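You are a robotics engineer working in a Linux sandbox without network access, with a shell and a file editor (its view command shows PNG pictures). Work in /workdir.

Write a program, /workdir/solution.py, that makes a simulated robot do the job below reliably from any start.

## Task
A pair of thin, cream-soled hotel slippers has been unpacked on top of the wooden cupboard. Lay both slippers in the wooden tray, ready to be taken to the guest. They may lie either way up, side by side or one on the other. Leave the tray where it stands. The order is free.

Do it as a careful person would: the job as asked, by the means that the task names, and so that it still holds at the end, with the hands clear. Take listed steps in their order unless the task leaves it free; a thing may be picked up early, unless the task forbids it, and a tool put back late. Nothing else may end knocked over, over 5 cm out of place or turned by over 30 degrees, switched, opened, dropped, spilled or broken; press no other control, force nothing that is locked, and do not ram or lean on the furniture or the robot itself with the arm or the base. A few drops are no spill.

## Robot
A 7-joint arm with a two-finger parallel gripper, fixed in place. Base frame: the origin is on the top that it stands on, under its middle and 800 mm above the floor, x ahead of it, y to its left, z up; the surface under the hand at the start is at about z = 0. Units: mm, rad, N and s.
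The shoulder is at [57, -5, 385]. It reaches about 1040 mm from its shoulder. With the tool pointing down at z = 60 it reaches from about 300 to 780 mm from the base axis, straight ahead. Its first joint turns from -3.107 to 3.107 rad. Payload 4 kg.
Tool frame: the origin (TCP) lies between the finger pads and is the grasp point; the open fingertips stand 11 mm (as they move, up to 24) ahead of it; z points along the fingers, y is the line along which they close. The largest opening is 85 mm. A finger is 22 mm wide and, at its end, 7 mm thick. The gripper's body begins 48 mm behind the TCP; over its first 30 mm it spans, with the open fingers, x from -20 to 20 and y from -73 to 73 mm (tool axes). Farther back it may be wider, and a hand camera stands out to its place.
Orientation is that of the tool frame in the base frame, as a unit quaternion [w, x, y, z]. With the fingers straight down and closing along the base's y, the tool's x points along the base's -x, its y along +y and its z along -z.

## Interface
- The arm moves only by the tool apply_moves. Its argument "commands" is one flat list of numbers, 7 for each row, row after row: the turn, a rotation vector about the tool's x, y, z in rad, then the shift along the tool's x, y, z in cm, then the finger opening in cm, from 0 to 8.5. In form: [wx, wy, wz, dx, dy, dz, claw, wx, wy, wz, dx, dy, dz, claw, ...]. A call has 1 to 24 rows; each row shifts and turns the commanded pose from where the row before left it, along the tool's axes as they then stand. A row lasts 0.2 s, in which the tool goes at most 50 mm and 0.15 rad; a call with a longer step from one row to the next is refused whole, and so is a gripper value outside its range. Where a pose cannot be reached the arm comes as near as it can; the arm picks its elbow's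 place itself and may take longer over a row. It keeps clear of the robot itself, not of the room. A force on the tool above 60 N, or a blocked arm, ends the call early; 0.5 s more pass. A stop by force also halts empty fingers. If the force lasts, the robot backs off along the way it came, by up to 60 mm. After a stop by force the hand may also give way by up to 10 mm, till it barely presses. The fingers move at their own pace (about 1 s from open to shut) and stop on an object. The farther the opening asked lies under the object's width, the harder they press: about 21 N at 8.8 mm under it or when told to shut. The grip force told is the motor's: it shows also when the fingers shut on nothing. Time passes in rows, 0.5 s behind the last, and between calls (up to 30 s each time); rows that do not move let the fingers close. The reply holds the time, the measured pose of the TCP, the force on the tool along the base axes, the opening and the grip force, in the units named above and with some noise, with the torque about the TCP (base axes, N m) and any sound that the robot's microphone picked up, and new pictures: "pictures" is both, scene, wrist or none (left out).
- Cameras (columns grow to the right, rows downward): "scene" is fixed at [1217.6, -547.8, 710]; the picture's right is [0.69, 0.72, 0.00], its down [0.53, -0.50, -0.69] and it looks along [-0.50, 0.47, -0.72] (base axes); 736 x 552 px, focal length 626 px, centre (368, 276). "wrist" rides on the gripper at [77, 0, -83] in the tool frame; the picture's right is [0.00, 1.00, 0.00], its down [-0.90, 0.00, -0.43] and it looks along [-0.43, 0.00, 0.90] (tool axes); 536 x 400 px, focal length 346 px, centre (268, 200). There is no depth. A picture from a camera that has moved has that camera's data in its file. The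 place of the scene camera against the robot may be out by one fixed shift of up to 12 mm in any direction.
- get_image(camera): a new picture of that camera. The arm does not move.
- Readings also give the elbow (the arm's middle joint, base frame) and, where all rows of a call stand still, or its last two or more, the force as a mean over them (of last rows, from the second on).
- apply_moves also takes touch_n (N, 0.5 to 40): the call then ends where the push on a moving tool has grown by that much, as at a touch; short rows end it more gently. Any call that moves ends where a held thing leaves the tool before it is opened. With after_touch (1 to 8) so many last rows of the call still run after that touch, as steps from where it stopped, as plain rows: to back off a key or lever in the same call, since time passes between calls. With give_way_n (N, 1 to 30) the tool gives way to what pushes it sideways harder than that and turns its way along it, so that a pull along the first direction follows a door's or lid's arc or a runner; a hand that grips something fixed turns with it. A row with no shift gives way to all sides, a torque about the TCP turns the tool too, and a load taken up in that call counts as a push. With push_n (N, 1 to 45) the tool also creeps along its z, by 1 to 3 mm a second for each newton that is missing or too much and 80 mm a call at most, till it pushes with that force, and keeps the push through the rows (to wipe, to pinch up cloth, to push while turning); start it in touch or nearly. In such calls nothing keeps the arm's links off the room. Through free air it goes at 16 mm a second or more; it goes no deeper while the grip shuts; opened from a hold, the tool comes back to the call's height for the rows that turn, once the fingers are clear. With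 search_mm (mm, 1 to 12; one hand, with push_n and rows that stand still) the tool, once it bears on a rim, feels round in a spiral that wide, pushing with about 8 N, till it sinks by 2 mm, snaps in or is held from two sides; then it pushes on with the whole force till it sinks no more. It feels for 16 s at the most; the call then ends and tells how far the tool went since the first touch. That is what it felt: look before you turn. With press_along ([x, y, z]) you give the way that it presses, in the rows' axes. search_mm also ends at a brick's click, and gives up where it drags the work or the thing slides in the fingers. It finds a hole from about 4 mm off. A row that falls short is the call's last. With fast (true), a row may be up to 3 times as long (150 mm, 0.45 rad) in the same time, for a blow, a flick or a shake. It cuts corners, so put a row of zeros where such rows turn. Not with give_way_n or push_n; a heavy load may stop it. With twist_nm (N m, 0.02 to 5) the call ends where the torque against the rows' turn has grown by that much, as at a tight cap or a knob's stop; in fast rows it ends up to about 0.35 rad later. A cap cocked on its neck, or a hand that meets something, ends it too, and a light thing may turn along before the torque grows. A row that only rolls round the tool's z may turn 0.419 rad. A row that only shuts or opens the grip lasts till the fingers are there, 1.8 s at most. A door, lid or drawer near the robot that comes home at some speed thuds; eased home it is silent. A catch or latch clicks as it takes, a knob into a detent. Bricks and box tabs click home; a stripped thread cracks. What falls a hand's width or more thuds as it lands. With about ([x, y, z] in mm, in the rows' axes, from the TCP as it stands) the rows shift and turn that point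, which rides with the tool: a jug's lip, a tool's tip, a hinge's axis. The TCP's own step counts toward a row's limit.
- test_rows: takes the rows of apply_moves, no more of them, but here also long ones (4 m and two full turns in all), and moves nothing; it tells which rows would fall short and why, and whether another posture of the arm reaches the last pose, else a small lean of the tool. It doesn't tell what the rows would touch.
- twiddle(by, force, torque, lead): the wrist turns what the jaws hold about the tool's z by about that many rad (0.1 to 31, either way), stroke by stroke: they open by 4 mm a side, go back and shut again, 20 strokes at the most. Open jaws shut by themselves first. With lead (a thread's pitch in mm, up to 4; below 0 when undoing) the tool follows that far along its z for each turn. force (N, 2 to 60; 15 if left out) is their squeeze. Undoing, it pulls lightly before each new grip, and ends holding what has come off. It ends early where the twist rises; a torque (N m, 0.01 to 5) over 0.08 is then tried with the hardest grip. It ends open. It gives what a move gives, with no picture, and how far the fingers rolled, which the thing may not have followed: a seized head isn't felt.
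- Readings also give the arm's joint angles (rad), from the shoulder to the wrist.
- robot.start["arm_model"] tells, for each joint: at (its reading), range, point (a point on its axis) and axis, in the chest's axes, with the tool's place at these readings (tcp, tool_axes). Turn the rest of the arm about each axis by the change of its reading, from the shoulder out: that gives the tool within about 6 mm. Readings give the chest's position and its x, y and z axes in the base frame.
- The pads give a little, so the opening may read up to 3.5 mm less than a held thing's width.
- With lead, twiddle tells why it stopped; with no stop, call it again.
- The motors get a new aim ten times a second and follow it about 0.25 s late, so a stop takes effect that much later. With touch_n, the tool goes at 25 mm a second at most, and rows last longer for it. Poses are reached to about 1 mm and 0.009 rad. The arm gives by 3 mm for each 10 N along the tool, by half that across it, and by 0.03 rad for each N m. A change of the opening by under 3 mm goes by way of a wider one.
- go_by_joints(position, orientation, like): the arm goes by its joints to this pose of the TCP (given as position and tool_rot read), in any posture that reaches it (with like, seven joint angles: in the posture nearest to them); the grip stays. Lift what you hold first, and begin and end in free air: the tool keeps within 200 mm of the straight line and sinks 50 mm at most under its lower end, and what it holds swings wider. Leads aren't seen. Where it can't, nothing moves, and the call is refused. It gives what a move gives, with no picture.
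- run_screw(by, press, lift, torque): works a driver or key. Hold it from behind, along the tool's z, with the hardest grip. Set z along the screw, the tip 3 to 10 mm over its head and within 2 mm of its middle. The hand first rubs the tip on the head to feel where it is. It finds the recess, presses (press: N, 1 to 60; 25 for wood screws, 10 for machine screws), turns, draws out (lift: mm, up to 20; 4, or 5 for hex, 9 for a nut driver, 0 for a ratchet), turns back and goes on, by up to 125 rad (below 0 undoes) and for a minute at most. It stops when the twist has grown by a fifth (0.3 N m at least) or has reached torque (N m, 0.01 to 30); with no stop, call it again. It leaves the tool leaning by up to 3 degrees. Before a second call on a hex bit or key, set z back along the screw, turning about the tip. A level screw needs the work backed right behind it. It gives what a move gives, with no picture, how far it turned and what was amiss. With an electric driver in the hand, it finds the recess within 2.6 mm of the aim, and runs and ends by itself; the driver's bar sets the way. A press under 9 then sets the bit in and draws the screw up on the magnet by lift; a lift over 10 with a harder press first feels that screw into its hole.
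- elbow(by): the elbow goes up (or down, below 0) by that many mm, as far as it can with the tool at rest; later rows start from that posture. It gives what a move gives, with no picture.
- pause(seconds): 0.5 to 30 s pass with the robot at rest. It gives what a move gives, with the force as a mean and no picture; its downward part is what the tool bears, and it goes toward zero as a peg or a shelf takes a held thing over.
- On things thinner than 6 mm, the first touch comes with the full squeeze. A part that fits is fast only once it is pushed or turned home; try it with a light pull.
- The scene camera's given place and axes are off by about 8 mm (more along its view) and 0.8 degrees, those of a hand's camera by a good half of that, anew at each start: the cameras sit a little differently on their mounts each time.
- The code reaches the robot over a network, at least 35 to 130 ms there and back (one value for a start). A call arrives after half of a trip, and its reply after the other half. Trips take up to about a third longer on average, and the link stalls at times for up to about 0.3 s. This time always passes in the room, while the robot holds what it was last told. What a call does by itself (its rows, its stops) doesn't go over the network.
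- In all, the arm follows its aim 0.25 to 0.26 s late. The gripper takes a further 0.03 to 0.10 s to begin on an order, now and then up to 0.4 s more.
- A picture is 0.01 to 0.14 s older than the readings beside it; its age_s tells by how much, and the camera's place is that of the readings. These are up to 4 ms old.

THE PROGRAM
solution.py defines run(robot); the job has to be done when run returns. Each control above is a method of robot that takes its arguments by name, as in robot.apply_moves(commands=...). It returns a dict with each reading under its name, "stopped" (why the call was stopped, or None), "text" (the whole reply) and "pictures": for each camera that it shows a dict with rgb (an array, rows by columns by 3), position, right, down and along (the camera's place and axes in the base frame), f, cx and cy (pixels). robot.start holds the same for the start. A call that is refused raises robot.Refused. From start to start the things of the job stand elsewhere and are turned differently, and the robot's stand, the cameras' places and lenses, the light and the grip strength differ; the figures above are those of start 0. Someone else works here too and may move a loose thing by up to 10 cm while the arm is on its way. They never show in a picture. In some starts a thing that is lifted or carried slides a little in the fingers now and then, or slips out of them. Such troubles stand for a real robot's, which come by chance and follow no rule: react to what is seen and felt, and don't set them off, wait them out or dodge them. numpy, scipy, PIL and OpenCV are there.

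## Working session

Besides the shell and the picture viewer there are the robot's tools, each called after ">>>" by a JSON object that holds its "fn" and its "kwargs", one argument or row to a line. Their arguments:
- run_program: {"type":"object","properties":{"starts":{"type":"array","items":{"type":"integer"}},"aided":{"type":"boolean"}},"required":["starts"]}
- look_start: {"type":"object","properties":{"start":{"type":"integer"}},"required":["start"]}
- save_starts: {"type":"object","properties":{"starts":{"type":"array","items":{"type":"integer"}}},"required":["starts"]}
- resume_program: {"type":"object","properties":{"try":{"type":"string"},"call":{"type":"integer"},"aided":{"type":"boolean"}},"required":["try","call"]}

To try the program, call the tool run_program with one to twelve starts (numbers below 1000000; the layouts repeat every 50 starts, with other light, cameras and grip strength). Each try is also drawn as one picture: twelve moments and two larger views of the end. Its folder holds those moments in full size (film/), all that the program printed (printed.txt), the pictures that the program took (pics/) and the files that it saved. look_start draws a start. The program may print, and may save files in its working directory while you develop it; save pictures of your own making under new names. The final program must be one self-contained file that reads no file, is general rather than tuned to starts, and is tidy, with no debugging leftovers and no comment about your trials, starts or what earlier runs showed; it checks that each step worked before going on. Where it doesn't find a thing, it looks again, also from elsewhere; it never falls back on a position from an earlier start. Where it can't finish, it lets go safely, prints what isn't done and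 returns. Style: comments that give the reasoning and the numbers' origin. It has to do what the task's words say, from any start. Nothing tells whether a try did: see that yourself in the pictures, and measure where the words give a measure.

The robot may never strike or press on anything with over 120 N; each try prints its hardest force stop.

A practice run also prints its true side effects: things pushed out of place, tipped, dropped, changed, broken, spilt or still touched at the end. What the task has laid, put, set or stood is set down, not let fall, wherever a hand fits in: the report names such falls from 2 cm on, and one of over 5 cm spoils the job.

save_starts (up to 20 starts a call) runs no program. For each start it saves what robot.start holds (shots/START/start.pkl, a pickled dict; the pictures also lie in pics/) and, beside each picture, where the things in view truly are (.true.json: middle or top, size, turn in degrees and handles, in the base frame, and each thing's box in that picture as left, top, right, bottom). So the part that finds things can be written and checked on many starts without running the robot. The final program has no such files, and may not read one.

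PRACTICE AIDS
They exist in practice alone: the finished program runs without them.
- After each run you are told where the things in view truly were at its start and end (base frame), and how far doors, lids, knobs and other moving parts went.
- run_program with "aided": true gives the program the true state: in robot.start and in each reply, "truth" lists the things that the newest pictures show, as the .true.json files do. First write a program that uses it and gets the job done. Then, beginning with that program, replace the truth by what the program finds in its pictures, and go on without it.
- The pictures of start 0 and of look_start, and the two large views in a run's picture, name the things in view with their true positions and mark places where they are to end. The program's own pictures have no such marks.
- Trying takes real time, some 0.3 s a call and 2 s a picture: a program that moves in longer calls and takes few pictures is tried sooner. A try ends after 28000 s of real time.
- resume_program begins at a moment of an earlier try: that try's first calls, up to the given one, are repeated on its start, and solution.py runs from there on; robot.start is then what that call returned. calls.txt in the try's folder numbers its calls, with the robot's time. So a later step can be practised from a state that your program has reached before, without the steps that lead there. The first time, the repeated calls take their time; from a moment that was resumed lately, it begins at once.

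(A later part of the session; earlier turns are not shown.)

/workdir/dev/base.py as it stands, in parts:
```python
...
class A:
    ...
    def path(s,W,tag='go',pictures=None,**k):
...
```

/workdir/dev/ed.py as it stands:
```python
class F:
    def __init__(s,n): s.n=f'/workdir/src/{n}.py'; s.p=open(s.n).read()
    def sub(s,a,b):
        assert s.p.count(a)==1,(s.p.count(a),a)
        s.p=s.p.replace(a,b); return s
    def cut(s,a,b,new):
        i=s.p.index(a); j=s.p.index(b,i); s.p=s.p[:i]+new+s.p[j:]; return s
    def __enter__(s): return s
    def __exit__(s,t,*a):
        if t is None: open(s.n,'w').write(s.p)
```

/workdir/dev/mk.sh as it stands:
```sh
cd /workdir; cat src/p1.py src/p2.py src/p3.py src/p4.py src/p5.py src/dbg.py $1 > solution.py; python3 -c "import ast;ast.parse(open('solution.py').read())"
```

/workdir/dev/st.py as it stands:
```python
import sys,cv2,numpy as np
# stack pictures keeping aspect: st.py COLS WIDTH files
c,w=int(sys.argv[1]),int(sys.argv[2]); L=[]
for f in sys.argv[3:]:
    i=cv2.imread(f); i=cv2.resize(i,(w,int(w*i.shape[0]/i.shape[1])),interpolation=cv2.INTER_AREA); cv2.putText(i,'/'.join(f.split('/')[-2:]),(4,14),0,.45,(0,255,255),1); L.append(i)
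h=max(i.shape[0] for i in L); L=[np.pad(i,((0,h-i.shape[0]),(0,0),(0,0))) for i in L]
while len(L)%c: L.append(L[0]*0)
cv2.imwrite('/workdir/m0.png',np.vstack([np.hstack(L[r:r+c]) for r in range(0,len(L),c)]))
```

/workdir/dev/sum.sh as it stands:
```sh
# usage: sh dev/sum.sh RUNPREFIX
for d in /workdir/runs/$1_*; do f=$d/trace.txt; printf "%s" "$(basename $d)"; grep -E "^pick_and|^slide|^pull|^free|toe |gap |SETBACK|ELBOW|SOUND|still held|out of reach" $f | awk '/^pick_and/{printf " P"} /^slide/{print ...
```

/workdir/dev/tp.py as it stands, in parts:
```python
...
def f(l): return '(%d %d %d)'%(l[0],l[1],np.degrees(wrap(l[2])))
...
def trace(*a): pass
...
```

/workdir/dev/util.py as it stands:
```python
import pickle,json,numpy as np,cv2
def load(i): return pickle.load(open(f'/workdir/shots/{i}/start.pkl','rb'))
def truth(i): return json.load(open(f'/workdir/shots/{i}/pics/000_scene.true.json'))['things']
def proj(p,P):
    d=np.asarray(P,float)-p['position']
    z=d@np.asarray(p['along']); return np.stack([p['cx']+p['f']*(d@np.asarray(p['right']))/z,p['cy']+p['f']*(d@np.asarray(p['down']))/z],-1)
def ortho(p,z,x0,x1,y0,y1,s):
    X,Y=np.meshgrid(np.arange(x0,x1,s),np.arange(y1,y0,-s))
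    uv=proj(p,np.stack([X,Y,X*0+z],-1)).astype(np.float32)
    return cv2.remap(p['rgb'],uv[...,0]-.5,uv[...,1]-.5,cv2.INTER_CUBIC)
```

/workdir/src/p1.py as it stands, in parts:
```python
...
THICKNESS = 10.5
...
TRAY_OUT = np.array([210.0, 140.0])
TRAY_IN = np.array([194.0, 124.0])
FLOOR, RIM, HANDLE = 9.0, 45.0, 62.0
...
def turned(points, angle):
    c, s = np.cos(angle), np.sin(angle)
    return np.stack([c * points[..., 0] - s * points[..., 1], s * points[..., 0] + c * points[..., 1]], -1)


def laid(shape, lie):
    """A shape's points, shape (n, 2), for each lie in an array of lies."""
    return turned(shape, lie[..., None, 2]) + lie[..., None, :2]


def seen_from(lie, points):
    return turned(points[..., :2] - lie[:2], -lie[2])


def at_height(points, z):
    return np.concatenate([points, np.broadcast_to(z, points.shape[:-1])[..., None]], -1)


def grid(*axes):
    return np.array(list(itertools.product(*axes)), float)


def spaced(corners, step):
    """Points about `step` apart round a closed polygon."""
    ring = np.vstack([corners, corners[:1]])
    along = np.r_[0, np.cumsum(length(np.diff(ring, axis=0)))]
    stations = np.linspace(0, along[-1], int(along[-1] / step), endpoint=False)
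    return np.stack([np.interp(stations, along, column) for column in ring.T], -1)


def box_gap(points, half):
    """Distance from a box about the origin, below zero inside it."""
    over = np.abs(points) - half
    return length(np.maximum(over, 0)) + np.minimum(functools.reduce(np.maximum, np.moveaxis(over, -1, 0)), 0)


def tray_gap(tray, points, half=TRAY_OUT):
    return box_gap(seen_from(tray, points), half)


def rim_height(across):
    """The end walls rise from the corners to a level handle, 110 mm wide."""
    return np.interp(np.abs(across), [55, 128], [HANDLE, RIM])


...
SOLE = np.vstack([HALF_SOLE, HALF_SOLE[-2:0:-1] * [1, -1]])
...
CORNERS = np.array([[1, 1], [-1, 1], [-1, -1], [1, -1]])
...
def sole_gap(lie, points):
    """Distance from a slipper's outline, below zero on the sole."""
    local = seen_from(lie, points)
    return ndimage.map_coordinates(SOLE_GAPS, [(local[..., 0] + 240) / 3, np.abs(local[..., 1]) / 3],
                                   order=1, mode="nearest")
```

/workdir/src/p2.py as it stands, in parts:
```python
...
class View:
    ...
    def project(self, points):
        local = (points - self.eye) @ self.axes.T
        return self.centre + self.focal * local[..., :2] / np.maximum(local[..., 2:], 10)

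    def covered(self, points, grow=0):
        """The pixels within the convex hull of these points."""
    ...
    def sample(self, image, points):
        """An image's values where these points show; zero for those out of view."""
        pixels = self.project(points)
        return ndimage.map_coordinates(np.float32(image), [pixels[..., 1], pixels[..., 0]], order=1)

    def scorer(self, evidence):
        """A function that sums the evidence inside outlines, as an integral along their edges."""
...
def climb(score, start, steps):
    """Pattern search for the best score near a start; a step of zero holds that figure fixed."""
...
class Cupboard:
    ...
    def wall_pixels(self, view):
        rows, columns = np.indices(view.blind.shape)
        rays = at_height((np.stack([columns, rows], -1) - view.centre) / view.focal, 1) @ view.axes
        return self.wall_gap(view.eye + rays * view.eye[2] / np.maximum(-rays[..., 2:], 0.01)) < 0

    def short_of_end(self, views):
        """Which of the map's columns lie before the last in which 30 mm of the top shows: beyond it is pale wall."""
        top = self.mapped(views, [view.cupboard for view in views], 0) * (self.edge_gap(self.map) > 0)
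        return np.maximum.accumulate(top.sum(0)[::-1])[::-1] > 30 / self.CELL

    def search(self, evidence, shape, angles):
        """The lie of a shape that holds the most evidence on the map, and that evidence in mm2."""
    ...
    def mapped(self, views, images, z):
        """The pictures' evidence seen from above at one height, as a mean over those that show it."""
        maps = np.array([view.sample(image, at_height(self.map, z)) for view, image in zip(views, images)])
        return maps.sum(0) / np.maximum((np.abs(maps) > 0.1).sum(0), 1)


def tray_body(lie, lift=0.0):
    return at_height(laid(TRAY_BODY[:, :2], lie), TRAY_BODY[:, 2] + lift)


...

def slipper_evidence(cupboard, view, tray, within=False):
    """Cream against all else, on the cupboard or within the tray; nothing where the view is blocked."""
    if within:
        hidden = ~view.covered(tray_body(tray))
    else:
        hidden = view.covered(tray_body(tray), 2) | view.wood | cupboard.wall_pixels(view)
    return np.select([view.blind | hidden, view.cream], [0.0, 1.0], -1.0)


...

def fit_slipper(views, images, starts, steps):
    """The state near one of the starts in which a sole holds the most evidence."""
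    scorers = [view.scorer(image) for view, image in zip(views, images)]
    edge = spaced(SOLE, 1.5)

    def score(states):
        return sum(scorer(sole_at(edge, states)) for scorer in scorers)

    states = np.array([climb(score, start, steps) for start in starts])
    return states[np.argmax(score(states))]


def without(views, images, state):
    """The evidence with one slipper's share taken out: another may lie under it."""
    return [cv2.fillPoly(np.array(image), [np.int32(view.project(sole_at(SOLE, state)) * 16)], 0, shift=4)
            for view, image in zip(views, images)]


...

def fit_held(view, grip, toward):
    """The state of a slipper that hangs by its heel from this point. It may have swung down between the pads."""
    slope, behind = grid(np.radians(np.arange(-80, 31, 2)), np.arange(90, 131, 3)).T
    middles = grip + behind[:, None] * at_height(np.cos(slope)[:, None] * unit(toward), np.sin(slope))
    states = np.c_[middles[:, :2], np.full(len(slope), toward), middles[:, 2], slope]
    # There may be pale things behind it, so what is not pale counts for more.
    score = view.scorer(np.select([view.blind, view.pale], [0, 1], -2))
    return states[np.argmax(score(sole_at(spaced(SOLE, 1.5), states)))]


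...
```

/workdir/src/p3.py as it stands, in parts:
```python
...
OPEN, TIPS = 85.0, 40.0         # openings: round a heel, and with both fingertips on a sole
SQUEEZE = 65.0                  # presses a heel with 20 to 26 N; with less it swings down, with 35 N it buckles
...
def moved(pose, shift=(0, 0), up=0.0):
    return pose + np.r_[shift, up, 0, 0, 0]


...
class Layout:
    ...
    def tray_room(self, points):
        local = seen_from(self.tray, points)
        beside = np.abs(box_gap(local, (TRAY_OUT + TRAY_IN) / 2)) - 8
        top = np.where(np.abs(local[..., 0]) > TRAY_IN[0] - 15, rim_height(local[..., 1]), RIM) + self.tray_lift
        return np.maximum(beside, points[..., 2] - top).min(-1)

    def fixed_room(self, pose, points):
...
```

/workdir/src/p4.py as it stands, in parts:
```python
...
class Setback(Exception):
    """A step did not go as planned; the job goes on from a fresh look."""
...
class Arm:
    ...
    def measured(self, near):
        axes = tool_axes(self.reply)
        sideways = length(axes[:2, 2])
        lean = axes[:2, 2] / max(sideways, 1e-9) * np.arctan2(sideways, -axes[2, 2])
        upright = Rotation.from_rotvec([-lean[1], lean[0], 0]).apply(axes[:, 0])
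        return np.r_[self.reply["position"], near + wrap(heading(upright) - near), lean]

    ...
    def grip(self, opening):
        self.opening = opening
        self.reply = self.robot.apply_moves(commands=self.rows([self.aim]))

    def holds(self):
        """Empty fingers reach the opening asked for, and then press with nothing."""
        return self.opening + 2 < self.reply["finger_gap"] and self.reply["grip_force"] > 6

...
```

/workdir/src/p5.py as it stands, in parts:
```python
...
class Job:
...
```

```bash
cd /workdir && sh dev/sum.sh 024; sed -n 1,200p runs/024_start143/trace.txt | cut -c1-150 | head -42; grep -E "^t " runs/024_start148/trace.txt | sed -E 's/q \[[^]]*\]//'
```

```text
024_start133 P(26) 242 298 P(24) 188 199
024_start135 P(24) 260 284 P(22) 73 [the slipper has swung down between the fingers] P(22) 196 173
024_start137 P(23) 234 226 P(24) 188 152
024_start138 P(32) 286 301 S P(31) 198 215
024_start139 P(26) 217 272 S P(27) 200 211
024_start142 P(32) 299 257 P(33) 174 192
024_start143 P(35) [stopped in row 3: the held thing left the tool; th] P(35) 221 265 P(30) 199 198
024_start144 P(30) 224 205 U P(32) 258 289
024_start145 P(24) 283 289 P(23) 201 201
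024_start146 P(29) 209 208 U U U P(30) 251 301
024_start148 P(29) 202 218 S P(29) 297 281
024_start149 P(33) 299 250 P(35) 200 211
t 13 q [ 0.1  0.7  0.2  0.9 -0.1  1.3  0.1] tray (765 32 177) out (317 70 -177) (302 -79 8) in
pick_and_lay [317.4  70.  183. ] [415.4  75.1  13.2   3.   15.    0.8]
   close [2.2 0.2] z 12 sole 36/36
   down [ 0.1 -1.5  4.4] [1.3, 0.3, -1.1]
   gap 75.2 35.1 [-2.4, 0.7, 7.0]
      h 74.6 31.4
      h 65.9 0.2
   stop: stopped in row 3: the held thing left the tool; the commanded pose is now the measured one
SETBACK stopped in row 3: the held thing left the tool; the commanded pose is now the measured one
t 47 q [ 0.1  0.7  0.2  0.8 -0.2  1.3  0.1] tray (766 32 176) out (315 81 -179) (302 -79 8) in
pick_and_lay [315.2  80.6 181.1] [413.3  82.5  13.2   1.1  15.    0.3]
   close [ 1.9 -0.1] z 10 sole 36/36
   down [ 0.  -0.6  0.3] [-0.6, 0.7, -0.2]
   gap 74.2 35.2 [1.2, -3.8, 18.3]
      h 70.1 30.5
      h 70.1 29.7
   toe 221 slope 12 behind 111
      h 70.1 29.1
      h 70.1 29.8
   tray change [-0.2 -0.2  0.1]
   toe 265 slope 22 behind 111
      h 70.1 29.6
      h 70.1 30.8
   laid [ 0.3 -1.1  5.1] True [-0.3, -0.3, 0.1] 70.1
   open 85.1 0.1
t 108 q [ 0.2  0.2  0.1  1.8 -0.   1.1  0. ] tray (765 32 176) out (301 -79 8) in (728 52 -176)
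pick_and_lay [301.2 -79.4   8. ] [206.3 -92.7  14.4   8.  -27.7  -3.9]
   close [1.  0.4] z 10 sole 12/12
   down [-1.5 -0.7  0.4] [-0.8, -0.7, 1.2]
   gap 73.8 30.8 [3.2, 2.0, 15.5]
      h 69.7 31.2
      h 70.5 29.8
   toe 199 slope 6 behind 126
      h 70.5 29.1
      h 70.5 29.3
   tray change [ 0.  0. -0.]
   toe 198 slope 6 behind 120
      h 70.5 29.6
      h 70.5 30.2
   laid [ 1.  -2.4 13.3] True [0.0, -0.3, 0.8] 70.5
   open 85.1 0.1
t 174 q [ 0.2  0.2  0.1  1.8 -0.   1.1  0. ] tray (764 33 176) out in (754 13 5) (728 53 -176)
t 15  tray (748 19 18) out (370 117 -177) (354 -32 8) in
t 80  tray (748 19 19) out (371 118 -177) in (736 34 11)
t 116  tray (748 20 19) out (362 133 -178) in (736 34 11)
t 178  tray (748 19 18) out in (715 -3 -177) (736 33 12)
```

```bash
cd /workdir && cat > dev/grips.py <<'EOF'
import re,glob,sys
rows=[]
for pre in sys.argv[1:]:
  for fn in sorted(glob.glob(f'/workdir/runs/{pre}_*/trace.txt')):
    txt=open(fn).read()
    for blk in re.split(r'\n(?=pick_and_lay)',txt)[1:]:
        blk=re.split(r'\nt \d+ q',blk)[0]
        nums=lambda s:[float(x) for x in re.findall(r'-?\d+\.?\d*',s)]
        d=re.search(r'down (.*)',blk); g=re.search(r'gap (.*)',blk)
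        if not(d and g): continue
        d=nums(d.group(1)); g=nums(g.group(1)); h=nums(blk.split('\n')[0])
        toes=[int(x) for x in re.findall(r'toe (-?\d+)',blk)]
        hs=[float(x) for x in re.findall(r' h (\d+\.\d)',blk)]
        rows.append((d[2],g[4],g[0],g[1],round((h[7]**2+h[8]**2)**.5),toes,hs[1] if len(hs)>1 else None,'SB' if 'SETBACK' in blk else '',fn.split('/')[-2][-3:]))
rows.sort(key=lambda r:r[0])
import numpy as np
print(len(rows),'corr',np.corrcoef([r[0] for r in rows],[r[1] for r in rows])[0,1])
for lo,hi in((-9,.5),(.5,1.5),(1.5,2.5),(2.5,3.5),(3.5,99)):
    s=[r for r in rows if lo<=r[0]<hi]
    if s: print(lo,hi,len(s),'Fz %.1f'%np.mean([r[1] for r in s]),'SB',sum(r[7]=='SB' for r in s))
for r in rows:
    if r[7] or r[0]>2.5 or min(r[5]+[999])<150: print(r)
EOF
python3 dev/grips.py 022 023 024
```

```text
77 corr -0.5990987016739086
-9 0.5 18 Fz 14.2 SB 0
0.5 1.5 25 Fz 12.6 SB 0
1.5 2.5 26 Fz 10.4 SB 2
2.5 3.5 6 Fz 7.0 SB 2
3.5 99 2 Fz 6.5 SB 2
(-0.1, 10.8, 74.3, 31.8, 0, [233, -37], 69.8, '', '122')
(1.1, 13.8, 77.8, 25.1, 15, [190, 139], 74.8, '', '126')
(1.5, 10.9, 74.7, 28.9, 0, [284, -47], 72.3, '', '114')
(1.8, 14.8, 73.8, 32.3, 15, [148, 161], 69.7, '', '122')
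(2.1, 5.8, 76.3, 22.7, 0, [174], 73.9, 'SB', '113')
(2.4, 6.6, 78.8, 22.2, 28, [73], 78.1, 'SB', '135')
(2.6, 5.7, 78.7, 21.6, 0, [167, 130], 76.2, 'SB', '103')
(2.6, 7.1, 74.4, 32.4, 0, [286, 301], 71.6, '', '138')
(2.7, 12.3, 74.5, 32.1, 8, [299, 257], 72.4, '', '142')
(2.8, 7.2, 73.9, 30.8, 0, [284, 199], 72.9, '', '120')
(2.9, 4.3, 78.9, 21.8, 0, [141], 77.9, 'SB', '113')
(3.2, 5.4, 75.2, 29.8, 15, [202, 218], 72.8, '', '148')
(3.7, 6.1, 79.3, 20.5, 22, [87], 77.0, 'SB', '125')
(4.4, 7.0, 75.2, 35.1, 15, [], 65.9, 'SB', '143')
```

```bash
cd /workdir && cat > /tmp/e2.py <<'EOF'
import sys; sys.path.insert(0,'dev')
from ed import F
with F('p5') as f:
    f.sub("""        arm.go(moved(entry, up=1), stride=3.5, touch_n=6)
        trace("   down", arm.measured(arm.aim[3])[:3] - entry[:3], arm.reply["contact_force"])
        if arm.reply["position"][2] > entry[2] + 5 and arm.reply["contact_force"][2] > 2:
""", """        # The arm may stop 4 mm short, and a hold that shallow lets the toe swing down: so feel for the top.
        touched = arm.go(moved(entry, up=-6), stride=2.6, touch_n=4)
        trace("   down", arm.measured(arm.aim[3])[:3] - entry[:3], arm.reply["contact_force"], touched)
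        if arm.reply["position"][2] > entry[2] + 6:
""")
EOF
python3 /tmp/e2.py
cat > dev/drop.py <<'EOF'


_carry = Job.carry
_state = {"n": 0}
def _dropping(self, hold, lie, goal, pose, trail):
    _state["n"] += 1
    rng = np.random.default_rng(int(self.robot.start["pictures"]["scene"]["rgb"].sum()) % 100000)
    which, share = rng.integers(1, 3), rng.uniform(0.15, 0.9)
    if _state["n"] != which:
        return _carry(self, hold, lie, goal, pose, trail)
    go, calls = self.arm.go, []
    self.arm.go = lambda *p, **k: calls.extend(p)
    _carry(self, hold, lie, goal, pose, [])
    self.arm.go = go
    go(*calls[:max(int(share * len(calls)), 1)], stride=25, turn=0.1)
    self.arm.grip(OPEN)
    self.arm.go(self.arm.aim, self.arm.aim, self.arm.aim)
    if self.arm.reply["grip_force"] > 1 or True:
        self.arm.go(moved(self.arm.aim, up=30), moved(self.arm.aim, up=0), fast=True)
    self.arm.grip(SQUEEZE)
    r = self.robot.get_image(camera="scene")
    trace("DROPPED", which, "%.2f" % share, self.arm.holds(), [t for t in r.get("truth", []) if "slipper" in str(t)])
    raise Setback("harness drop")
Job.carry = _dropping
EOF
sh dev/mk.sh dev/drop.py
python3 - <<'EOF'
import re,glob,numpy as np
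for fn in sorted(glob.glob('/workdir/runs/02[234]_*/trace.txt')):
    prev=None; acted=None
    for l in open(fn):
        if re.match(r'(pick_and_lay|slide|pull) ',l): acted=np.array([float(x) for x in re.findall(r'-?\d+\.?\d*',l)[:2]])
        m=re.match(r't \d+ q.*tray \((.*?)\) out(.*) in(.*)',l)
        if m:
            P=lambda s:[np.array(list(map(float,x.split()))[:2]) for x in re.findall(r'\((.*?)\)',s)]
            cur=(P('('+m.group(1)+')')[0],P(m.group(2)))
            if prev:
                if np.hypot(*(cur[0]-prev[0]))>12: print(fn,'tray',prev[0],cur[0])
                for o in prev[1]:
                    if np.hypot(*(o-acted))>3 and min([np.hypot(*(o-c)) for c in cur[1]]+[999])>12: print(fn,'slipper',o,cur[1])
            prev=cur
EOF
```

```text
/workdir/runs/024_start146/trace.txt tray [629.  48.] [616.  41.]
```

>>> {"fn": "run_program", "kwargs": {
  "starts": [202,207,209,211,217,222,225,228,235,237,242,245],
  "aided": true
}}

```text
start 202: the program ran to its end; ended at 115 s after 65 calls; force stops 0; side effects: none; picture: runs/025_start202/film.png
truly, at the start (base frame, mm): grey-edged slipper middle [312.0, -28.0, 6.0]; tea tray top [686.0, 28.0, 9.0], turned -4.0 degrees; grey-edged slipper middle [308.0, 119.0, 6.0]; wooden tray middle [686.0, 28.0, 31.0], turned -4.0 degrees
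truly, at the end (base frame, mm): grey-edged slipper middle [601.0, 15.0, 42.0]; tea tray top [686.0, 28.0, 9.0], turned -4.0 degrees; grey-edged slipper middle [641.0, 48.0, 15.0]; wooden tray middle [686.0, 28.0, 31.0], turned -4.0 degrees
truly, parts that move: top amenity cupboard drawer slides from 0 (shut) to 308 (open) mm: 0 at the start, 0 to 0 on the way, 0 at the end; middle amenity cupboard drawer slides from 0 (shut) to 308 (open) mm: 0 at the start, 0 to 0 on the way, 0 at the end; left amenity cupboard door turns from 0 (shut) to 108 (open) degrees: 0 at the start, 0 to 0 on the way, 0 at the end
Trying again: harness drop.
Both slippers lie in the tray.

start 207: the program ran to its end; ended at 122 s after 65 calls; force stops 0; side effects: none; picture: runs/025_start207/film.png
truly, at the start (base frame, mm): grey-edged slipper middle [310.0, -27.0, 6.0]; tea tray top [630.0, 87.0, 9.0], turned -162.0 degrees; grey-edged slipper middle [221.0, 93.0, 6.0]; wooden tray middle [630.0, 87.0, 31.0], turned -162.0 degrees
truly, at the end (base frame, mm): grey-edged slipper middle [687.0, 69.0, 23.0]; tea tray top [642.0, 91.0, 9.0], turned -162.0 degrees; grey-edged slipper middle [510.0, 103.0, 47.0]; wooden tray middle [642.0, 91.0, 31.0], turned -162.0 degrees
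truly, parts that move: top amenity cupboard drawer slides from 0 (shut) to 308 (open) mm: 0 at the start, 0 to 0 on the way, 0 at the end; left amenity cupboard door turns from 0 (shut) to 108 (open) degrees: 0 at the start, 0 to 0 on the way, 0 at the end
Trying again: harness drop.
Both slippers lie in the tray.

start 209: the program ran to its end; ended at 218 s after 124 calls; force stops 0; side effects: none; picture: runs/025_start209/film.png
truly, at the start (base frame, mm): grey-edged slipper middle [362.0, -28.0, 6.0]; tea tray top [643.0, 39.0, 9.0], turned -93.0 degrees; grey-edged slipper middle [355.0, 119.0, 6.0]; wooden tray middle [643.0, 39.0, 31.0], turned -93.0 degrees
truly, at the end (base frame, mm): grey-edged slipper middle [655.0, 37.0, 15.0]; tea tray top [644.0, 39.0, 9.0], turned -93.0 degrees; grey-edged slipper middle [440.0, 85.0, 30.0]; wooden tray middle [644.0, 39.0, 31.0], turned -93.0 degrees
truly, parts that move: top amenity cupboard drawer slides from 0 (shut) to 308 (open) mm: 0 at the start, 0 to 0 on the way, 0 at the end; left amenity cupboard door turns from 0 (shut) to 108 (open) degrees: 0 at the start, 0 to 0 on the way, 0 at the end; middle amenity cupboard drawer slides from 0 (shut) to 308 (open) mm: 0 at the start, 0 to 0 on the way, 0 at the end
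Trying again: harness drop.
Trying again: the fingertips did not find the sole.
Trying again: the fingertips did not find the sole.
Trying again: the fingertips did not find the sole.
Trying again: the fingertips did not find the sole.
Not done: 1 slipper(s) still outside the tray.

start 211: the program ran to its end; ended at 185 s after 97 calls; force stops 0; side effects: none; picture: runs/025_start211/film.png
truly, at the start (base frame, mm): grey-edged slipper middle [362.0, -28.0, 6.0]; tea tray top [717.0, 51.0, 9.0], turned -75.0 degrees; grey-edged slipper middle [358.0, 119.0, 6.0]; wooden tray middle [717.0, 51.0, 31.0], turned -75.0 degrees
truly, at the end (base frame, mm): grey-edged slipper middle [745.0, 21.0, 23.0]; tea tray top [717.0, 51.0, 9.0], turned -75.0 degrees; grey-edged slipper middle [685.0, 90.0, 15.0]; wooden tray middle [717.0, 51.0, 31.0], turned -75.0 degrees
truly, parts that move: top amenity cupboard drawer slides from 0 (shut) to 308 (open) mm: 0 at the start, 0 to 0 on the way, 0 at the end; middle amenity cupboard drawer slides from 0 (shut) to 308 (open) mm: 0 at the start, 0 to 0 on the way, 0 at the end; left amenity cupboard door turns from 0 (shut) to 108 (open) degrees: 0 at the start, 0 to 0 on the way, 0 at the end
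Trying again: harness drop.
Both slippers lie in the tray.

start 217: the program ran to its end; ended at 275 s after 151 calls; force stops 0; side effects: none; picture: runs/025_start217/film.png
truly, at the start (base frame, mm): grey-edged slipper middle [312.0, -78.0, 6.0]; tea tray top [776.0, -29.0, 9.0], turned 97.0 degrees; grey-edged slipper middle [308.0, 69.0, 6.0]; wooden tray middle [776.0, -29.0, 31.0], turned 97.0 degrees
truly, at the end (base frame, mm): grey-edged slipper middle [765.0, 8.0, 15.0]; tea tray top [776.0, -29.0, 9.0], turned 97.0 degrees; grey-edged slipper middle [598.0, -16.0, 29.0]
truly, parts that move: top amenity cupboard drawer slides from 0 (shut) to 308 (open) mm: 0 at the start, 0 to 0 on the way, 0 at the end; middle amenity cupboard drawer slides from 0 (shut) to 308 (open) mm: 0 at the start, 0 to 0 on the way, 0 at the end; left amenity cupboard door turns from 0 (shut) to 108 (open) degrees: 0 at the start, 0 to 0 on the way, 0 at the end
Trying again: harness drop.
Trying again: the fingertips did not find the sole.
Trying again: the fingertips did not find the sole.
Trying again: the fingertips did not find the sole.
Trying again: the fingertips did not find the sole.
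Trying again: the fingertips did not find the sole.
Trying again: the fingertips did not find the sole.
Not done: 1 slipper(s) still outside the tray.

start 222: the program ran to its end; ended at 197 s after 101 calls; force stops 0; side effects: none; picture: runs/025_start222/film.png
truly, at the start (base frame, mm): grey-edged slipper middle [362.0, -28.0, 6.0]; tea tray top [863.0, 80.0, 9.0], turned -5.0 degrees; grey-edged slipper middle [358.0, 119.0, 6.0]; wooden tray middle [863.0, 80.0, 31.0], turned -5.0 degrees
truly, at the end (base frame, mm): grey-edged slipper middle [863.0, 77.0, 15.0]; tea tray top [863.0, 80.0, 9.0], turned -5.0 degrees; grey-edged slipper middle [861.0, 69.0, 24.0]
truly, parts that move: left amenity cupboard door turns from 0 (shut) to 108 (open) degrees: 0 at the start, 0 to 0 on the way, 0 at the end
Trying again: harness drop.
Both slippers lie in the tray.

start 225: the program ran to its end; ended at 283 s after 165 calls; force stops 0; side effects: none; picture: runs/025_start225/film.png
truly, at the start (base frame, mm): grey-edged slipper middle [359.0, -27.0, 6.0]; tea tray top [727.0, 38.0, 9.0], turned 162.0 degrees; grey-edged slipper middle [358.0, 119.0, 6.0]
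truly, at the end (base frame, mm): grey-edged slipper middle [758.0, 37.0, 28.0]; tea tray top [740.0, 41.0, 9.0], turned 162.0 degrees; grey-edged slipper middle [586.0, 76.0, 55.0]; wooden tray middle [740.0, 41.0, 31.0], turned 162.0 degrees
truly, parts that move: top amenity cupboard drawer slides from 0 (shut) to 308 (open) mm: 0 at the start, 0 to 0 on the way, 0 at the end; middle amenity cupboard drawer slides from 0 (shut) to 308 (open) mm: 0 at the start, 0 to 0 on the way, 0 at the end; left amenity cupboard door turns from 0 (shut) to 108 (open) degrees: 0 at the start, 0 to 0 on the way, 0 at the end
Trying again: harness drop.
Trying again: the slipper is not where it was.
Trying again: the slipper is not where it was.
Trying again: the slipper is not where it was.
Trying again: the slipper is not where it was.
Trying again: the slipper is not where it was.
Trying again: the slipper is not where it was.
Trying again: the slipper is not where it was.
Trying again: the slipper is not where it was.
Trying again: the slipper is not where it was.
Trying again: the slipper is not where it was.
Not done: 1 slipper(s) still outside the tray.

start 228: the program ran to its end; ended at 131 s after 68 calls; force stops 0; side effects: none; picture: runs/025_start228/film.png
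truly, at the start (base frame, mm): grey-edged slipper middle [312.0, -28.0, 6.0]; tea tray top [776.0, 56.0, 9.0], turned 86.0 degrees; grey-edged slipper middle [308.0, 119.0, 6.0]
truly, at the end (base frame, mm): grey-edged slipper middle [780.0, 76.0, 16.0]; tea tray top [776.0, 56.0, 9.0], turned 86.0 degrees; grey-edged slipper middle [680.0, 37.0, 33.0]
truly, parts that move: top amenity cupboard drawer slides from 0 (shut) to 308 (open) mm: 0 at the start, 0 to 0 on the way, 0 at the end; middle amenity cupboard drawer slides from 0 (shut) to 308 (open) mm: 0 at the start, 0 to 0 on the way, 0 at the end; left amenity cupboard door turns from 0 (shut) to 108 (open) degrees: 0 at the start, 0 to 0 on the way, 0 at the end
Trying again: harness drop.
Both slippers lie in the tray.

start 235: the program ran to its end; ended at 265 s after 156 calls; force stops 0; side effects: none; picture: runs/025_start235/film.png
truly, at the start (base frame, mm): grey-edged slipper middle [312.0, -28.0, 6.0]; tea tray top [727.0, 44.0, 9.0], turned 162.0 degrees; grey-edged slipper middle [308.0, 119.0, 6.0]
truly, at the end (base frame, mm): grey-edged slipper middle [543.0, 21.0, 55.0]; tea tray top [727.0, 44.0, 9.0], turned 162.0 degrees; grey-edged slipper middle [680.0, 51.0, 15.0]; wooden tray middle [727.0, 44.0, 31.0], turned 162.0 degrees
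truly, parts that move: top amenity cupboard drawer slides from 0 (shut) to 308 (open) mm: 0 at the start, 0 to 0 on the way, 0 at the end; left amenity cupboard door turns from 0 (shut) to 108 (open) degrees: 0 at the start, 0 to 0 on the way, 0 at the end
Trying again: harness drop.
Trying again: the slipper is not where it was.
Trying again: the slipper is not where it was.
Trying again: the slipper is not where it was.
Trying again: the slipper is not where it was.
Trying again: the slipper is not where it was.
Trying again: the slipper is not where it was.
Trying again: the slipper is not where it was.
Trying again: the slipper is not where it was.
Trying again: the slipper is not where it was.
Not done: 1 slipper(s) still outside the tray.

start 237: the program ran to its end; ended at 181 s after 95 calls; force stops 0; side effects: none; picture: runs/025_start237/film.png
truly, at the start (base frame, mm): grey-edged slipper middle [312.0, -28.0, 6.0]; tea tray top [655.0, 76.0, 9.0], turned -92.0 degrees; grey-edged slipper middle [308.0, 119.0, 6.0]; wooden tray middle [655.0, 76.0, 31.0], turned -92.0 degrees
truly, at the end (base frame, mm): grey-edged slipper middle [674.0, 111.0, 23.0]; tea tray top [663.0, 77.0, 9.0], turned -93.0 degrees; grey-edged slipper middle [643.0, 33.0, 15.0]; wooden tray middle [663.0, 77.0, 31.0], turned -93.0 degrees
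truly, parts that move: top amenity cupboard drawer slides from 0 (shut) to 308 (open) mm: 0 at the start, 0 to 0 on the way, 0 at the end; middle amenity cupboard drawer slides from 0 (shut) to 308 (open) mm: 0 at the start, 0 to 0 on the way, 0 at the end; left amenity cupboard door turns from 0 (shut) to 108 (open) degrees: 0 at the start, 0 to 0 on the way, 0 at the end
Trying again: harness drop.
Both slippers lie in the tray.

start 242: the program ran to its end; ended at 255 s after 145 calls; force stops 0; side effects: none; picture: runs/025_start242/film.png
truly, at the start (base frame, mm): grey-edged slipper middle [362.0, -28.0, 6.0]; tea tray top [730.0, 142.0, 9.0], turned 1.0 degrees; grey-edged slipper middle [358.0, 119.0, 6.0]; wooden tray middle [730.0, 142.0, 31.0], turned 1.0 degrees
truly, at the end (base frame, mm): grey-edged slipper middle [771.0, 175.0, 23.0]; tea tray top [730.0, 142.0, 9.0], turned 1.0 degrees; grey-edged slipper middle [550.0, 128.0, 62.0]; wooden tray middle [730.0, 142.0, 31.0], turned 1.0 degrees
truly, parts that move: top amenity cupboard drawer slides from 0 (shut) to 308 (open) mm: 0 at the start, 0 to 0 on the way, 0 at the end
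Trying again: harness drop.
Trying again: the slipper is not where it was.
Trying again: the slipper is not where it was.
Trying again: the slipper is not where it was.
Trying again: the slipper is not where it was.
Trying again: the slipper is not where it was.
Trying again: the slipper is not where it was.
Trying again: the slipper is not where it was.
Trying again: the slipper is not where it was.
Not done: 1 slipper(s) still outside the tray.

start 245: the program ran to its end; ended at 295 s after 177 calls; force stops 0; side effects: none; picture: runs/025_start245/film.png
truly, at the start (base frame, mm): grey-edged slipper middle [312.0, -28.0, 6.0]; tea tray top [661.0, 126.0, 9.0], turned -170.0 degrees; grey-edged slipper middle [294.0, 119.0, 6.0]; wooden tray middle [661.0, 126.0, 31.0], turned -170.0 degrees
truly, at the end (base frame, mm): grey-edged slipper middle [668.0, 103.0, 15.0]; tea tray top [661.0, 126.0, 9.0], turned -170.0 degrees; grey-edged slipper middle [420.0, 126.0, 53.0]; wooden tray middle [661.0, 126.0, 31.0], turned -170.0 degrees
truly, parts that move: top amenity cupboard drawer slides from 0 (shut) to 308 (open) mm: 0 at the start, 0 to 0 on the way, 0 at the end; left amenity cupboard door turns from 0 (shut) to 108 (open) degrees: 0 at the start, 0 to 0 on the way, 0 at the end; middle amenity cupboard drawer slides from 0 (shut) to 308 (open) mm: 0 at the start, 0 to 0 on the way, 0 at the end
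Trying again: harness drop.
Trying again: the fingertips did not find the sole.
Trying again: the fingertips did not find the sole.
Trying again: the fingertips did not find the sole.
Trying again: the fingertips did not find the sole.
Trying again: the fingertips did not find the sole.
Trying again: the fingertips did not find the sole.
Not done: 1 slipper(s) still outside the tray.
```

```bash
cd /workdir; python3 dev/grips.py 025; grep -h DROPPED runs/025_start202/trace.txt | cut -c1-700; L=""; for s in 202 207 209 217 225 228 235 242 245; do L="$L $(ls runs/025_start$s/s*.jpg | tail -1)"; done; python3 dev/st.py 2 760 $L
```

```text
27 corr 0.5045588303328883
-9 0.5 24 Fz 11.2 SB 9
0.5 1.5 3 Fz 14.8 SB 3
(-0.2, 11.8, 71.2, 35.7, 0, [284], 70.6, 'SB', '222')
(-0.2, 10.6, 77.3, 26.0, 0, [233], 74.7, 'SB', '228')
(-0.1, 11.1, 75.6, 27.8, 0, [252], 72.0, 'SB', '207')
(-0.1, 14.6, 69.6, 31.7, 0, [245], 70.0, 'SB', '245')
(0.0, 10.0, 76.3, 27.8, 8, [289], 73.1, 'SB', '209')
(0.0, 10.2, 75.8, 27.3, 0, [251], 73.2, 'SB', '217')
(0.1, 7.2, 75.9, 25.0, 0, [244, 55], 73.9, '', '211')
(0.1, 8.9, 76.8, 24.7, 15, [181], 74.4, 'SB', '211')
(0.1, 11.4, 74.1, 32.7, 15, [292], 69.9, 'SB', '225')
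(0.3, 13.4, 76.9, 28.5, 8, [217], 73.3, 'SB', '242')
(0.5, 13.6, 76.9, 26.3, 28, [209], 74.6, 'SB', '202')
(0.6, 14.6, 77.6, 23.6, 28, [199], 74.9, 'SB', '235')
(0.6, 16.3, 74.5, 33.4, 28, [188], 71.8, 'SB', '237')
DROPPED 2 0.74 False [{'name': 'grey-edged slipper', 'centre': [601.0, 15.0, 42.0], 'corners': [[717.0, 7.0, 20.0], [696.0, 84.0, 23.0], [466.0, 10.0, 69.0], [483.0, -53.0, 65.0]], 'top_z': 72.0}, {'name': 'grey-edged slipper', 'centre': [641.0, 48.0, 15.0], 'corners': [[778.0, 26.0, 13.0], [772.0, 91.0, 14.0], [527.0, 79.0, 16.0], [533.0, -1.0, 16.0]], 'top_z': 20.0}]
```

View /workdir/m0.png

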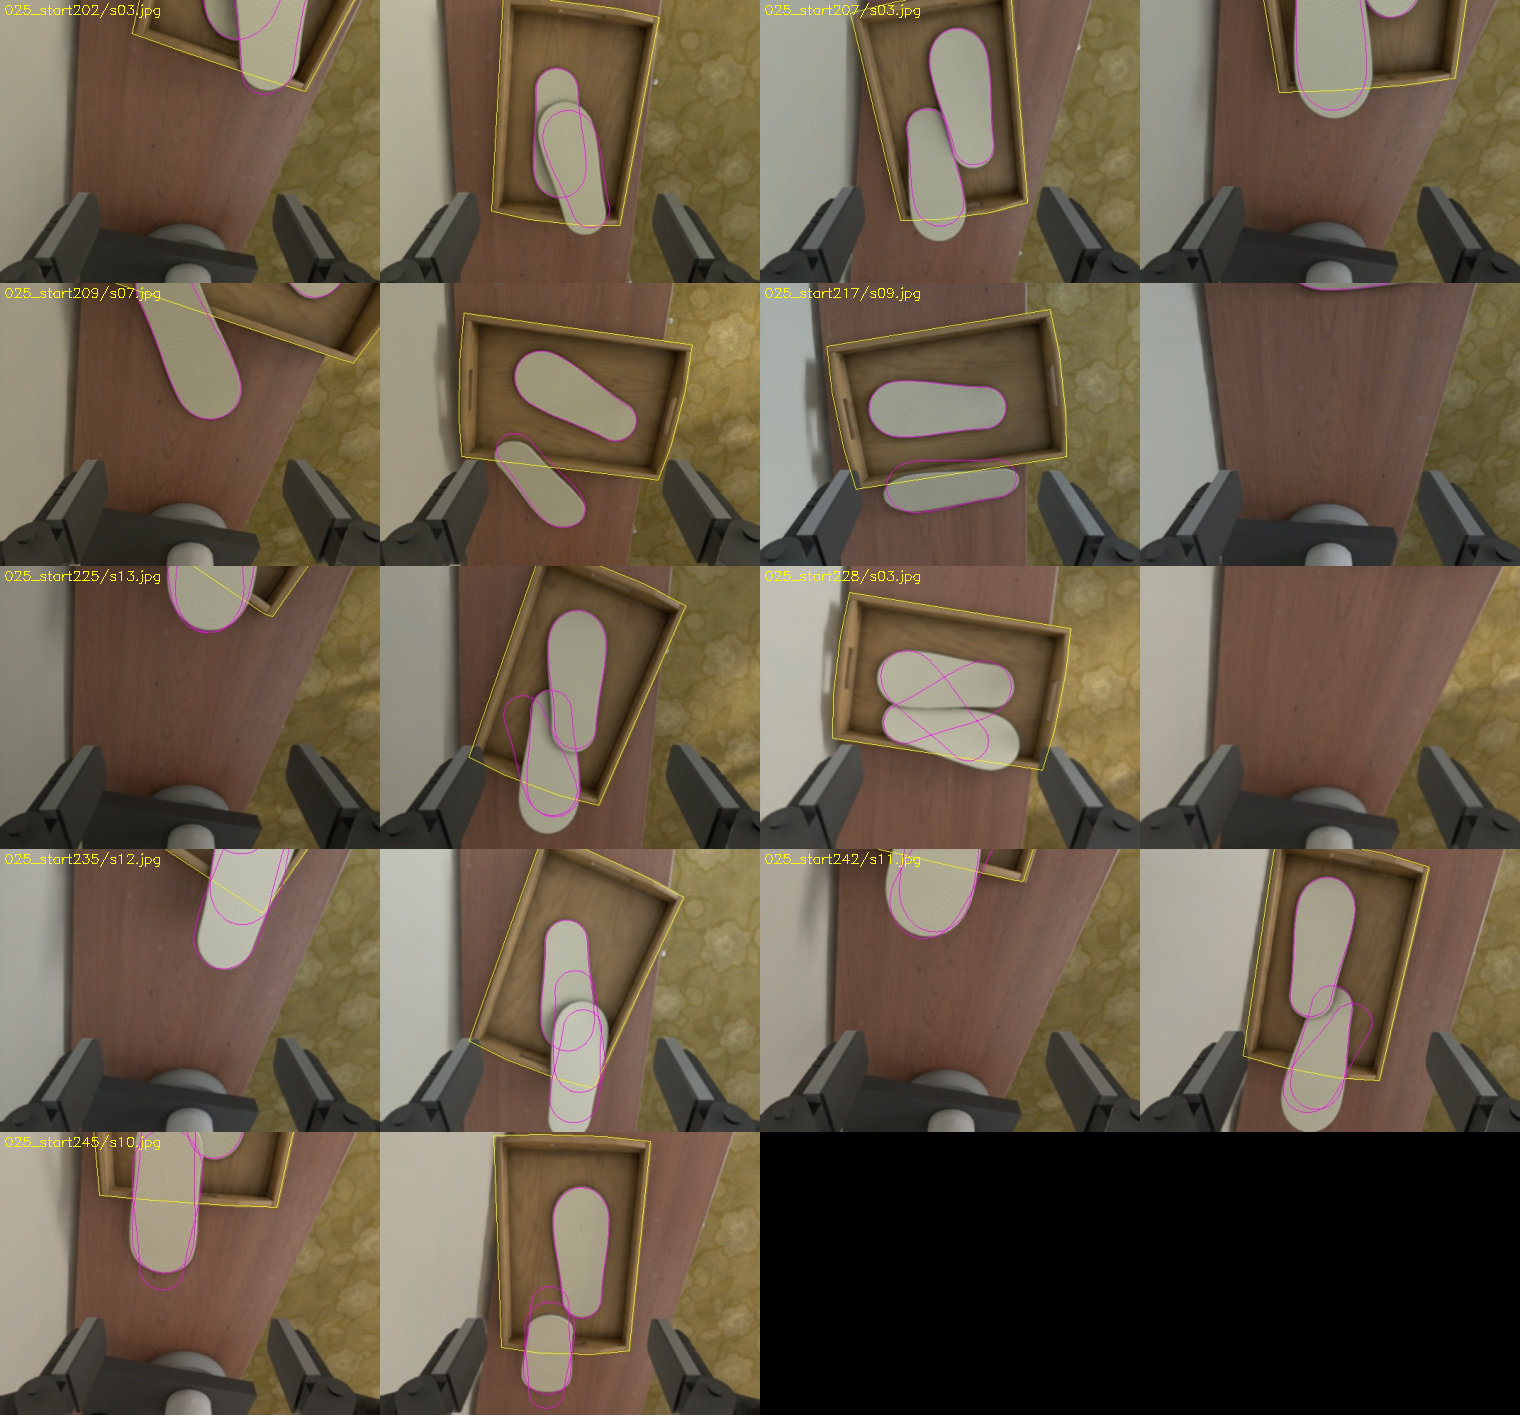

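```bash
cd /workdir && cat > /tmp/e3.py <<'EOF'
import sys; sys.path.insert(0,'dev')
from ed import F
with F('p1') as f:
    f.sub('''def rim_height(across):
    """The end walls rise from the corners to a level handle, 110 mm wide."""
    return np.interp(np.abs(across), [55, 128], [HANDLE, RIM])
''', '''def rim_gap(tray, points):
    """Distance from the tray's walls, seen from above."""
    return np.abs(tray_gap(tray, points, (TRAY_OUT + TRAY_IN) / 2)) - (TRAY_OUT - TRAY_IN)[0] / 2


def rim_height(tray, points):
    """The height of the wall near these points. The end walls rise from the corners to a level handle, 110 mm wide."""
    local = np.abs(seen_from(tray, points))
    return np.where(local[..., 0] > TRAY_IN[0] - 15, np.interp(local[..., 1], [55, 128], [HANDLE, RIM]), RIM)
''')
    f.sub('''                                   order=1, mode="nearest")
''', '''                                   order=1, mode="nearest")


def state_of(lie, ground=0.0):
    """A slipper's state is its lie, the height of its upper face, and how that rises to the toe and to the left."""
    return lie if len(lie) == 6 else np.r_[lie, ground + THICKNESS, 0, 0]


def sole_at(shape, states):
    """Points of a sole in space, for each in an array of states."""
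    slope, roll = states[..., 4:5], states[..., 5:6]
    rise = shape[:, 1] * np.sin(roll)
    level = np.stack([shape[:, 0] * np.cos(slope) - rise * np.sin(slope), shape[:, 1] * np.cos(roll)], -1)
    return at_height(laid(level, states), states[..., 3:4] + shape[:, 0] * np.sin(slope) + rise * np.cos(slope))


def sole_axes(state):
    """Unit vectors toward the toe, to the left and out of the upper face."""
    middle, *ends = sole_at(np.array([[0, 0], [1, 0], [0, 1]]), state)
    forward, left = ends - middle
    return forward, left, np.cross(forward, left)


def ground_height(tray, points, flat):
    """The height of the cupboard, the tray, or the slippers that lie flat on either."""
    level = FLOOR * (tray_gap(tray, points) < 0) + THICKNESS * sum(sole_gap(lie, points) < 0 for lie in flat)
    return np.where(rim_gap(tray, points) < 0, rim_height(tray, points), level)


def at_rest(tray, lies, flat):
    """The states in which a slipper rests at these lies: tilted so that its weight, 11 mm toward the toe, is lowest."""
    edge, states = spaced(SOLE, 6), np.c_[lies, np.zeros((len(lies), 3))]
    for step in (0.2, 0.07, 0.025, 0.01):
        ground = ground_height(tray, sole_at(edge, states), flat)
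        tilts = states[:, None, 4:] + step * grid(range(-3, 4), range(-3, 4))
        heights = (ground[:, None] - np.sin(tilts) @ edge.T).max(-1) + THICKNESS
        best = np.arange(len(lies)), np.argmin(heights + 11 * np.sin(tilts[..., 0]), 1)
        states[:, 3:] = np.c_[heights[best], tilts[best]]
    return states
''')
with F('p2') as f:
    f.cut('def slipper_evidence(', 'def fit_slipper(', '''def slipper_evidence(cupboard, view, tray, where):
    """Cream against all else, "outside" the tray, "inside" it or "anywhere"; nothing where the view is blocked."""
    if where == "inside":
        hidden = ~view.covered(tray_body(tray))
    elif where == "outside":
        hidden = view.covered(tray_body(tray), 2) | view.wood | cupboard.wall_pixels(view)
    else:
        hidden = cupboard.wall_pixels(view) & view.pale
    return np.select([view.blind | hidden, view.cream], [0.0, 1.0], -1.0)


''')
    f.cut('def without(', 'def fit_held(', '''def without(views, images, states):
    """The evidence with these slippers' share taken out: another may lie under or on them."""
    images = [np.array(image) for image in images]
    for state, (view, image) in itertools.product(states, zip(views, images)):
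        cv2.fillPoly(image, [np.int32(view.project(sole_at(SOLE, state)) * 16)], 0, shift=4)
        # A raised slipper shows more of its side, which must not count as another one.
        cv2.polylines(image, [np.int32(view.project(sole_at(SOLE, state)) * 16)], True, 0, 1 + 4 * (state[3] > 25), shift=4)
    return images


def find_flat(cupboard, views, tray, where, perched):
    """The lies of the slippers that lie flat there, each with at least a fifth (5000 mm2) showing."""
    ground, on_top = (FLOOR, 1) if where == "inside" else (0, cupboard.short_of_end(views))
    images = without(views, [slipper_evidence(cupboard, view, tray, where) for view in views], perched)
    found, steps = [], (3, 3, 0.03, 0, 0, 0)
    while len(found) + len(perched) < 2:
        rest = without(views, images, found)
        lie, area = cupboard.search(cupboard.mapped(views, rest, ground + THICKNESS) * on_top, SOLE,
                                    np.radians(np.arange(0, 360, 6)))
        if area < 5000:
            break
        # Heel and toe differ only by a taper, so both ways round are tried.
        found.append(fit_slipper(views, rest, [state_of(lie + [0, 0, turn], ground) for turn in (0, np.pi)], steps))
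    if len(found) == 2:
        for i in (0, 1):
            found[i] = fit_slipper(views, without(views, images, [found[1 - i]]), [found[i]], steps)
    return [state[:3] for state in found]


def rim_crossing(views, tray):
    """The middle of the longest piece of the tray's rim that shows cream, if it is 30 mm or more."""
    ring = laid(spaced(CORNERS * (TRAY_OUT + TRAY_IN) / 2, 3), tray)
    points = at_height(ring, rim_height(tray, ring))
    votes = sum(view.sample(np.select([view.blind, view.cream], [0, 1], -1), points) for view in views)
    runs = ndimage.uniform_filter1d(np.float32(votes > 0.5), 10, mode="wrap") > 0.95
    if not runs.any():
        return None
    pieces = ndimage.label(runs)[0]
    return ring[pieces == np.argmax(np.bincount(pieces[runs]))].mean(0)


def fit_perched(cupboard, views, tray, spot, flat):
    """The state of the slipper that rests on the rim at this spot, beside or on these flat ones."""
    images = [slipper_evidence(cupboard, view, tray, "anywhere") for view in views]
    images = without(views, images, [state_of(lie, FLOOR * (tray_gap(tray, lie) < 0)) for lie in flat])
    scorers, edge = [view.scorer(image) for view, image in zip(views, images)], spaced(SOLE, 4)

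    def score(lies):
        outlines = sole_at(edge, at_rest(tray, lies, flat))
        return sum(scorer(outlines) for scorer in scorers) - 100 * np.maximum(sole_gap_at(lies), 0)

    def sole_gap_at(lies):
        return sole_gap(np.zeros(3), turned(spot - lies[:, :2], -lies[:, 2]))

    lies = grid(np.arange(-126, 127, 18), np.arange(-40, 41, 20), np.radians(np.arange(0, 360, 10)))
    lies[:, :2] = spot + turned(lies[:, :2], lies[:, 2])
    scores, fits = score(lies), []
    # The best start in each of six directions, since heel and toe are much alike.
    for sector in range(6):
        start = lies[np.argmax(np.where(lies[:, 2] // (np.pi / 3 + 1e-9) == sector, scores, -np.inf))]
        fits.append(climb(score, start, (6, 6, 0.06)))
    return at_rest(tray, np.array(fits), flat)[np.argmax(score(np.array(fits)))]


def find_slippers(cupboard, views, tray):
    """The slippers as three lists: lies on the cupboard, lies in the tray, and the state of one on the rim."""
    spot, outside, inside, perched = rim_crossing(views, tray), [], [], []
    # The one on the rim may rest on the other too, so each is fitted again with the other known.
    for _ in range(1 if spot is None else 2):
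        if spot is not None:
            perched = [fit_perched(cupboard, views, tray, spot, (inside + outside)[:1])]
        outside, inside = (find_flat(cupboard, views, tray, where, perched) for where in ("outside", "inside"))
    return outside, inside, perched


''')
    f.sub("middles[:, 2], slope]", "middles[:, 2], slope, np.zeros(len(slope))]")
with F('p3') as f:
    f.sub('''        local = seen_from(self.tray, points)
        beside = np.abs(box_gap(local, (TRAY_OUT + TRAY_IN) / 2)) - 8
        top = np.where(np.abs(local[..., 0]) > TRAY_IN[0] - 15, rim_height(local[..., 1]), RIM) + self.tray_lift
        return np.maximum(beside, points[..., 2] - top).min(-1)
''', '''        over = points[..., 2] - rim_height(self.tray, points) - self.tray_lift
        return np.maximum(rim_gap(self.tray, points), over).min(-1)
''')
EOF
cp -r src /tmp/src_before_perch; python3 /tmp/e3.py; grep -n "def sole_at" src/*.py; cat runs/025_start202/pics/$(ls runs/025_start202/pics | grep wrist.json | tail -1); ls runs/025_start202/pics | tr '\n' ' '; cat dev/tp.py | head -40
```

```text
src/p1.py:142:def sole_at(shape, states):
{"position": [756.4, 33.6, 524.7], "right": [0.0448, -0.999, 0.003], "down": [-0.9729, -0.0429, 0.227], "along": [-0.2266, -0.0131, -0.9739], "f": 345.8, "cx": 268.0, "cy": 200.0, "age_s": 0.03}000_scene.json 000_scene.png 000_wrist.json 000_wrist.png 006_wrist.json 006_wrist.png 010_wrist.json 010_wrist.png 011_scene.json 011_scene.png 014_wrist.json 014_wrist.png 025_wrist.json 025_wrist.png 030_scene.json 030_scene.png 031_wrist.json 031_wrist.png 043_wrist.json 043_wrist.png 047_wrist.json 047_wrist.png 048_scene.json 048_scene.png 051_wrist.json 051_wrist.png 063_wrist.json 063_wrist.png 070_scene.json 070_scene.png 075_wrist.json 075_wrist.png 079_wrist.json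 079_wrist.png import sys,time; sys.path.insert(0,'dev')
exec(open('src/p1.py').read()+open('src/p2.py').read()+open('src/p3.py').read())
from util import truth
import json
np.set_printoptions(precision=0,suppress=True,linewidth=200)
def tl(t):
    c=np.array(t['corners']); d=[np.linalg.norm(c[i]-c[(i+1)%4]) for i in range(4)]
    i=int(np.argmin(d)); heel=(c[i]+c[(i+1)%4])/2; toe=(c[(i+2)%4]+c[(i+3)%4])/2
    return np.r_[(heel+toe)[:2]/2,heading(toe-heel)]
def world(i):
    T=truth(i); T=T+json.load(open(f'shots/{i}/pics/000_wrist.true.json'))['things']
    S=[]
    for t in T:
        if 'slipper' in t['name'] and not any(length(s[:2]-tl(t)[:2])<5 for s in S): S.append(tl(t))
    t=[t for t in T if 'tea' in t['name']][0]; tray=np.r_[t['top'][:2],np.radians(t['yaw'])]
    c=Cupboard.__new__(Cupboard); c.angle=np.pi/2 if i==24 else 0.; c.along,c.across=unit(c.angle),unit(c.angle+np.pi/2); c.wall_side=1
    d=[t for t in T if 'drawer' in t['name']]
    off=(np.array(d[0]['centre'][:2])@c.across-3) if d else (0 if max(s[1] for s in S)>85 else -50)
    c.right,c.left=-138+off,278+off; c.middle=(c.left+c.right)/2
    return c,tray,S
def f(l): return '(%d %d %d)'%(l[0],l[1],np.degrees(wrap(l[2])))
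def apply(lie,a,b):
    pa,pb=[finger_spots(x,TIPS).mean(0) for x in(a,b)]; d=b[3]-a[3]
    return np.r_[pb+turned(lie[:2]-pa,d),lie[2]+d]

exec(open('src/p4.py').read()+open('src/p5.py').read())
def trace(*a): pass
def sim(c,tray,S,rng=None,I=None):
    job=Job.__new__(Job); job.just_slid=False; job.cupboard=c; I=I or []; out=''
    n=lambda *s: rng.normal(size=3)*np.array(s) if rng else np.zeros(3)
    for _ in range(16):
        if not S: return out
        E=[s+n(3,3,.015) for s in S]
        L=Layout(c,tray+n(3,3,.008),E,I)
        o=next(job.options(L),None)
        if o is None: return out+'STUCK tray '+f(tray)+' '.join(f(s)+'u%d'%L.under_tray(s) for s in E)
        step,lie,det,pose=o; k=[i for i,e in enumerate(E) if e is lie][0]; job.just_slid=step==job.slide
        if step==job.pick_and_lay:
            h=det[0]; cost,g,p=L.place(h,pose)
            out+='pick %d/%s tip%d; '%(np.degrees(h[0]),'H' if h[1] else 'T',np.degrees(length(p[4:]-h[0]*unit(g[2])))); I.append(g); S.pop(k)
```

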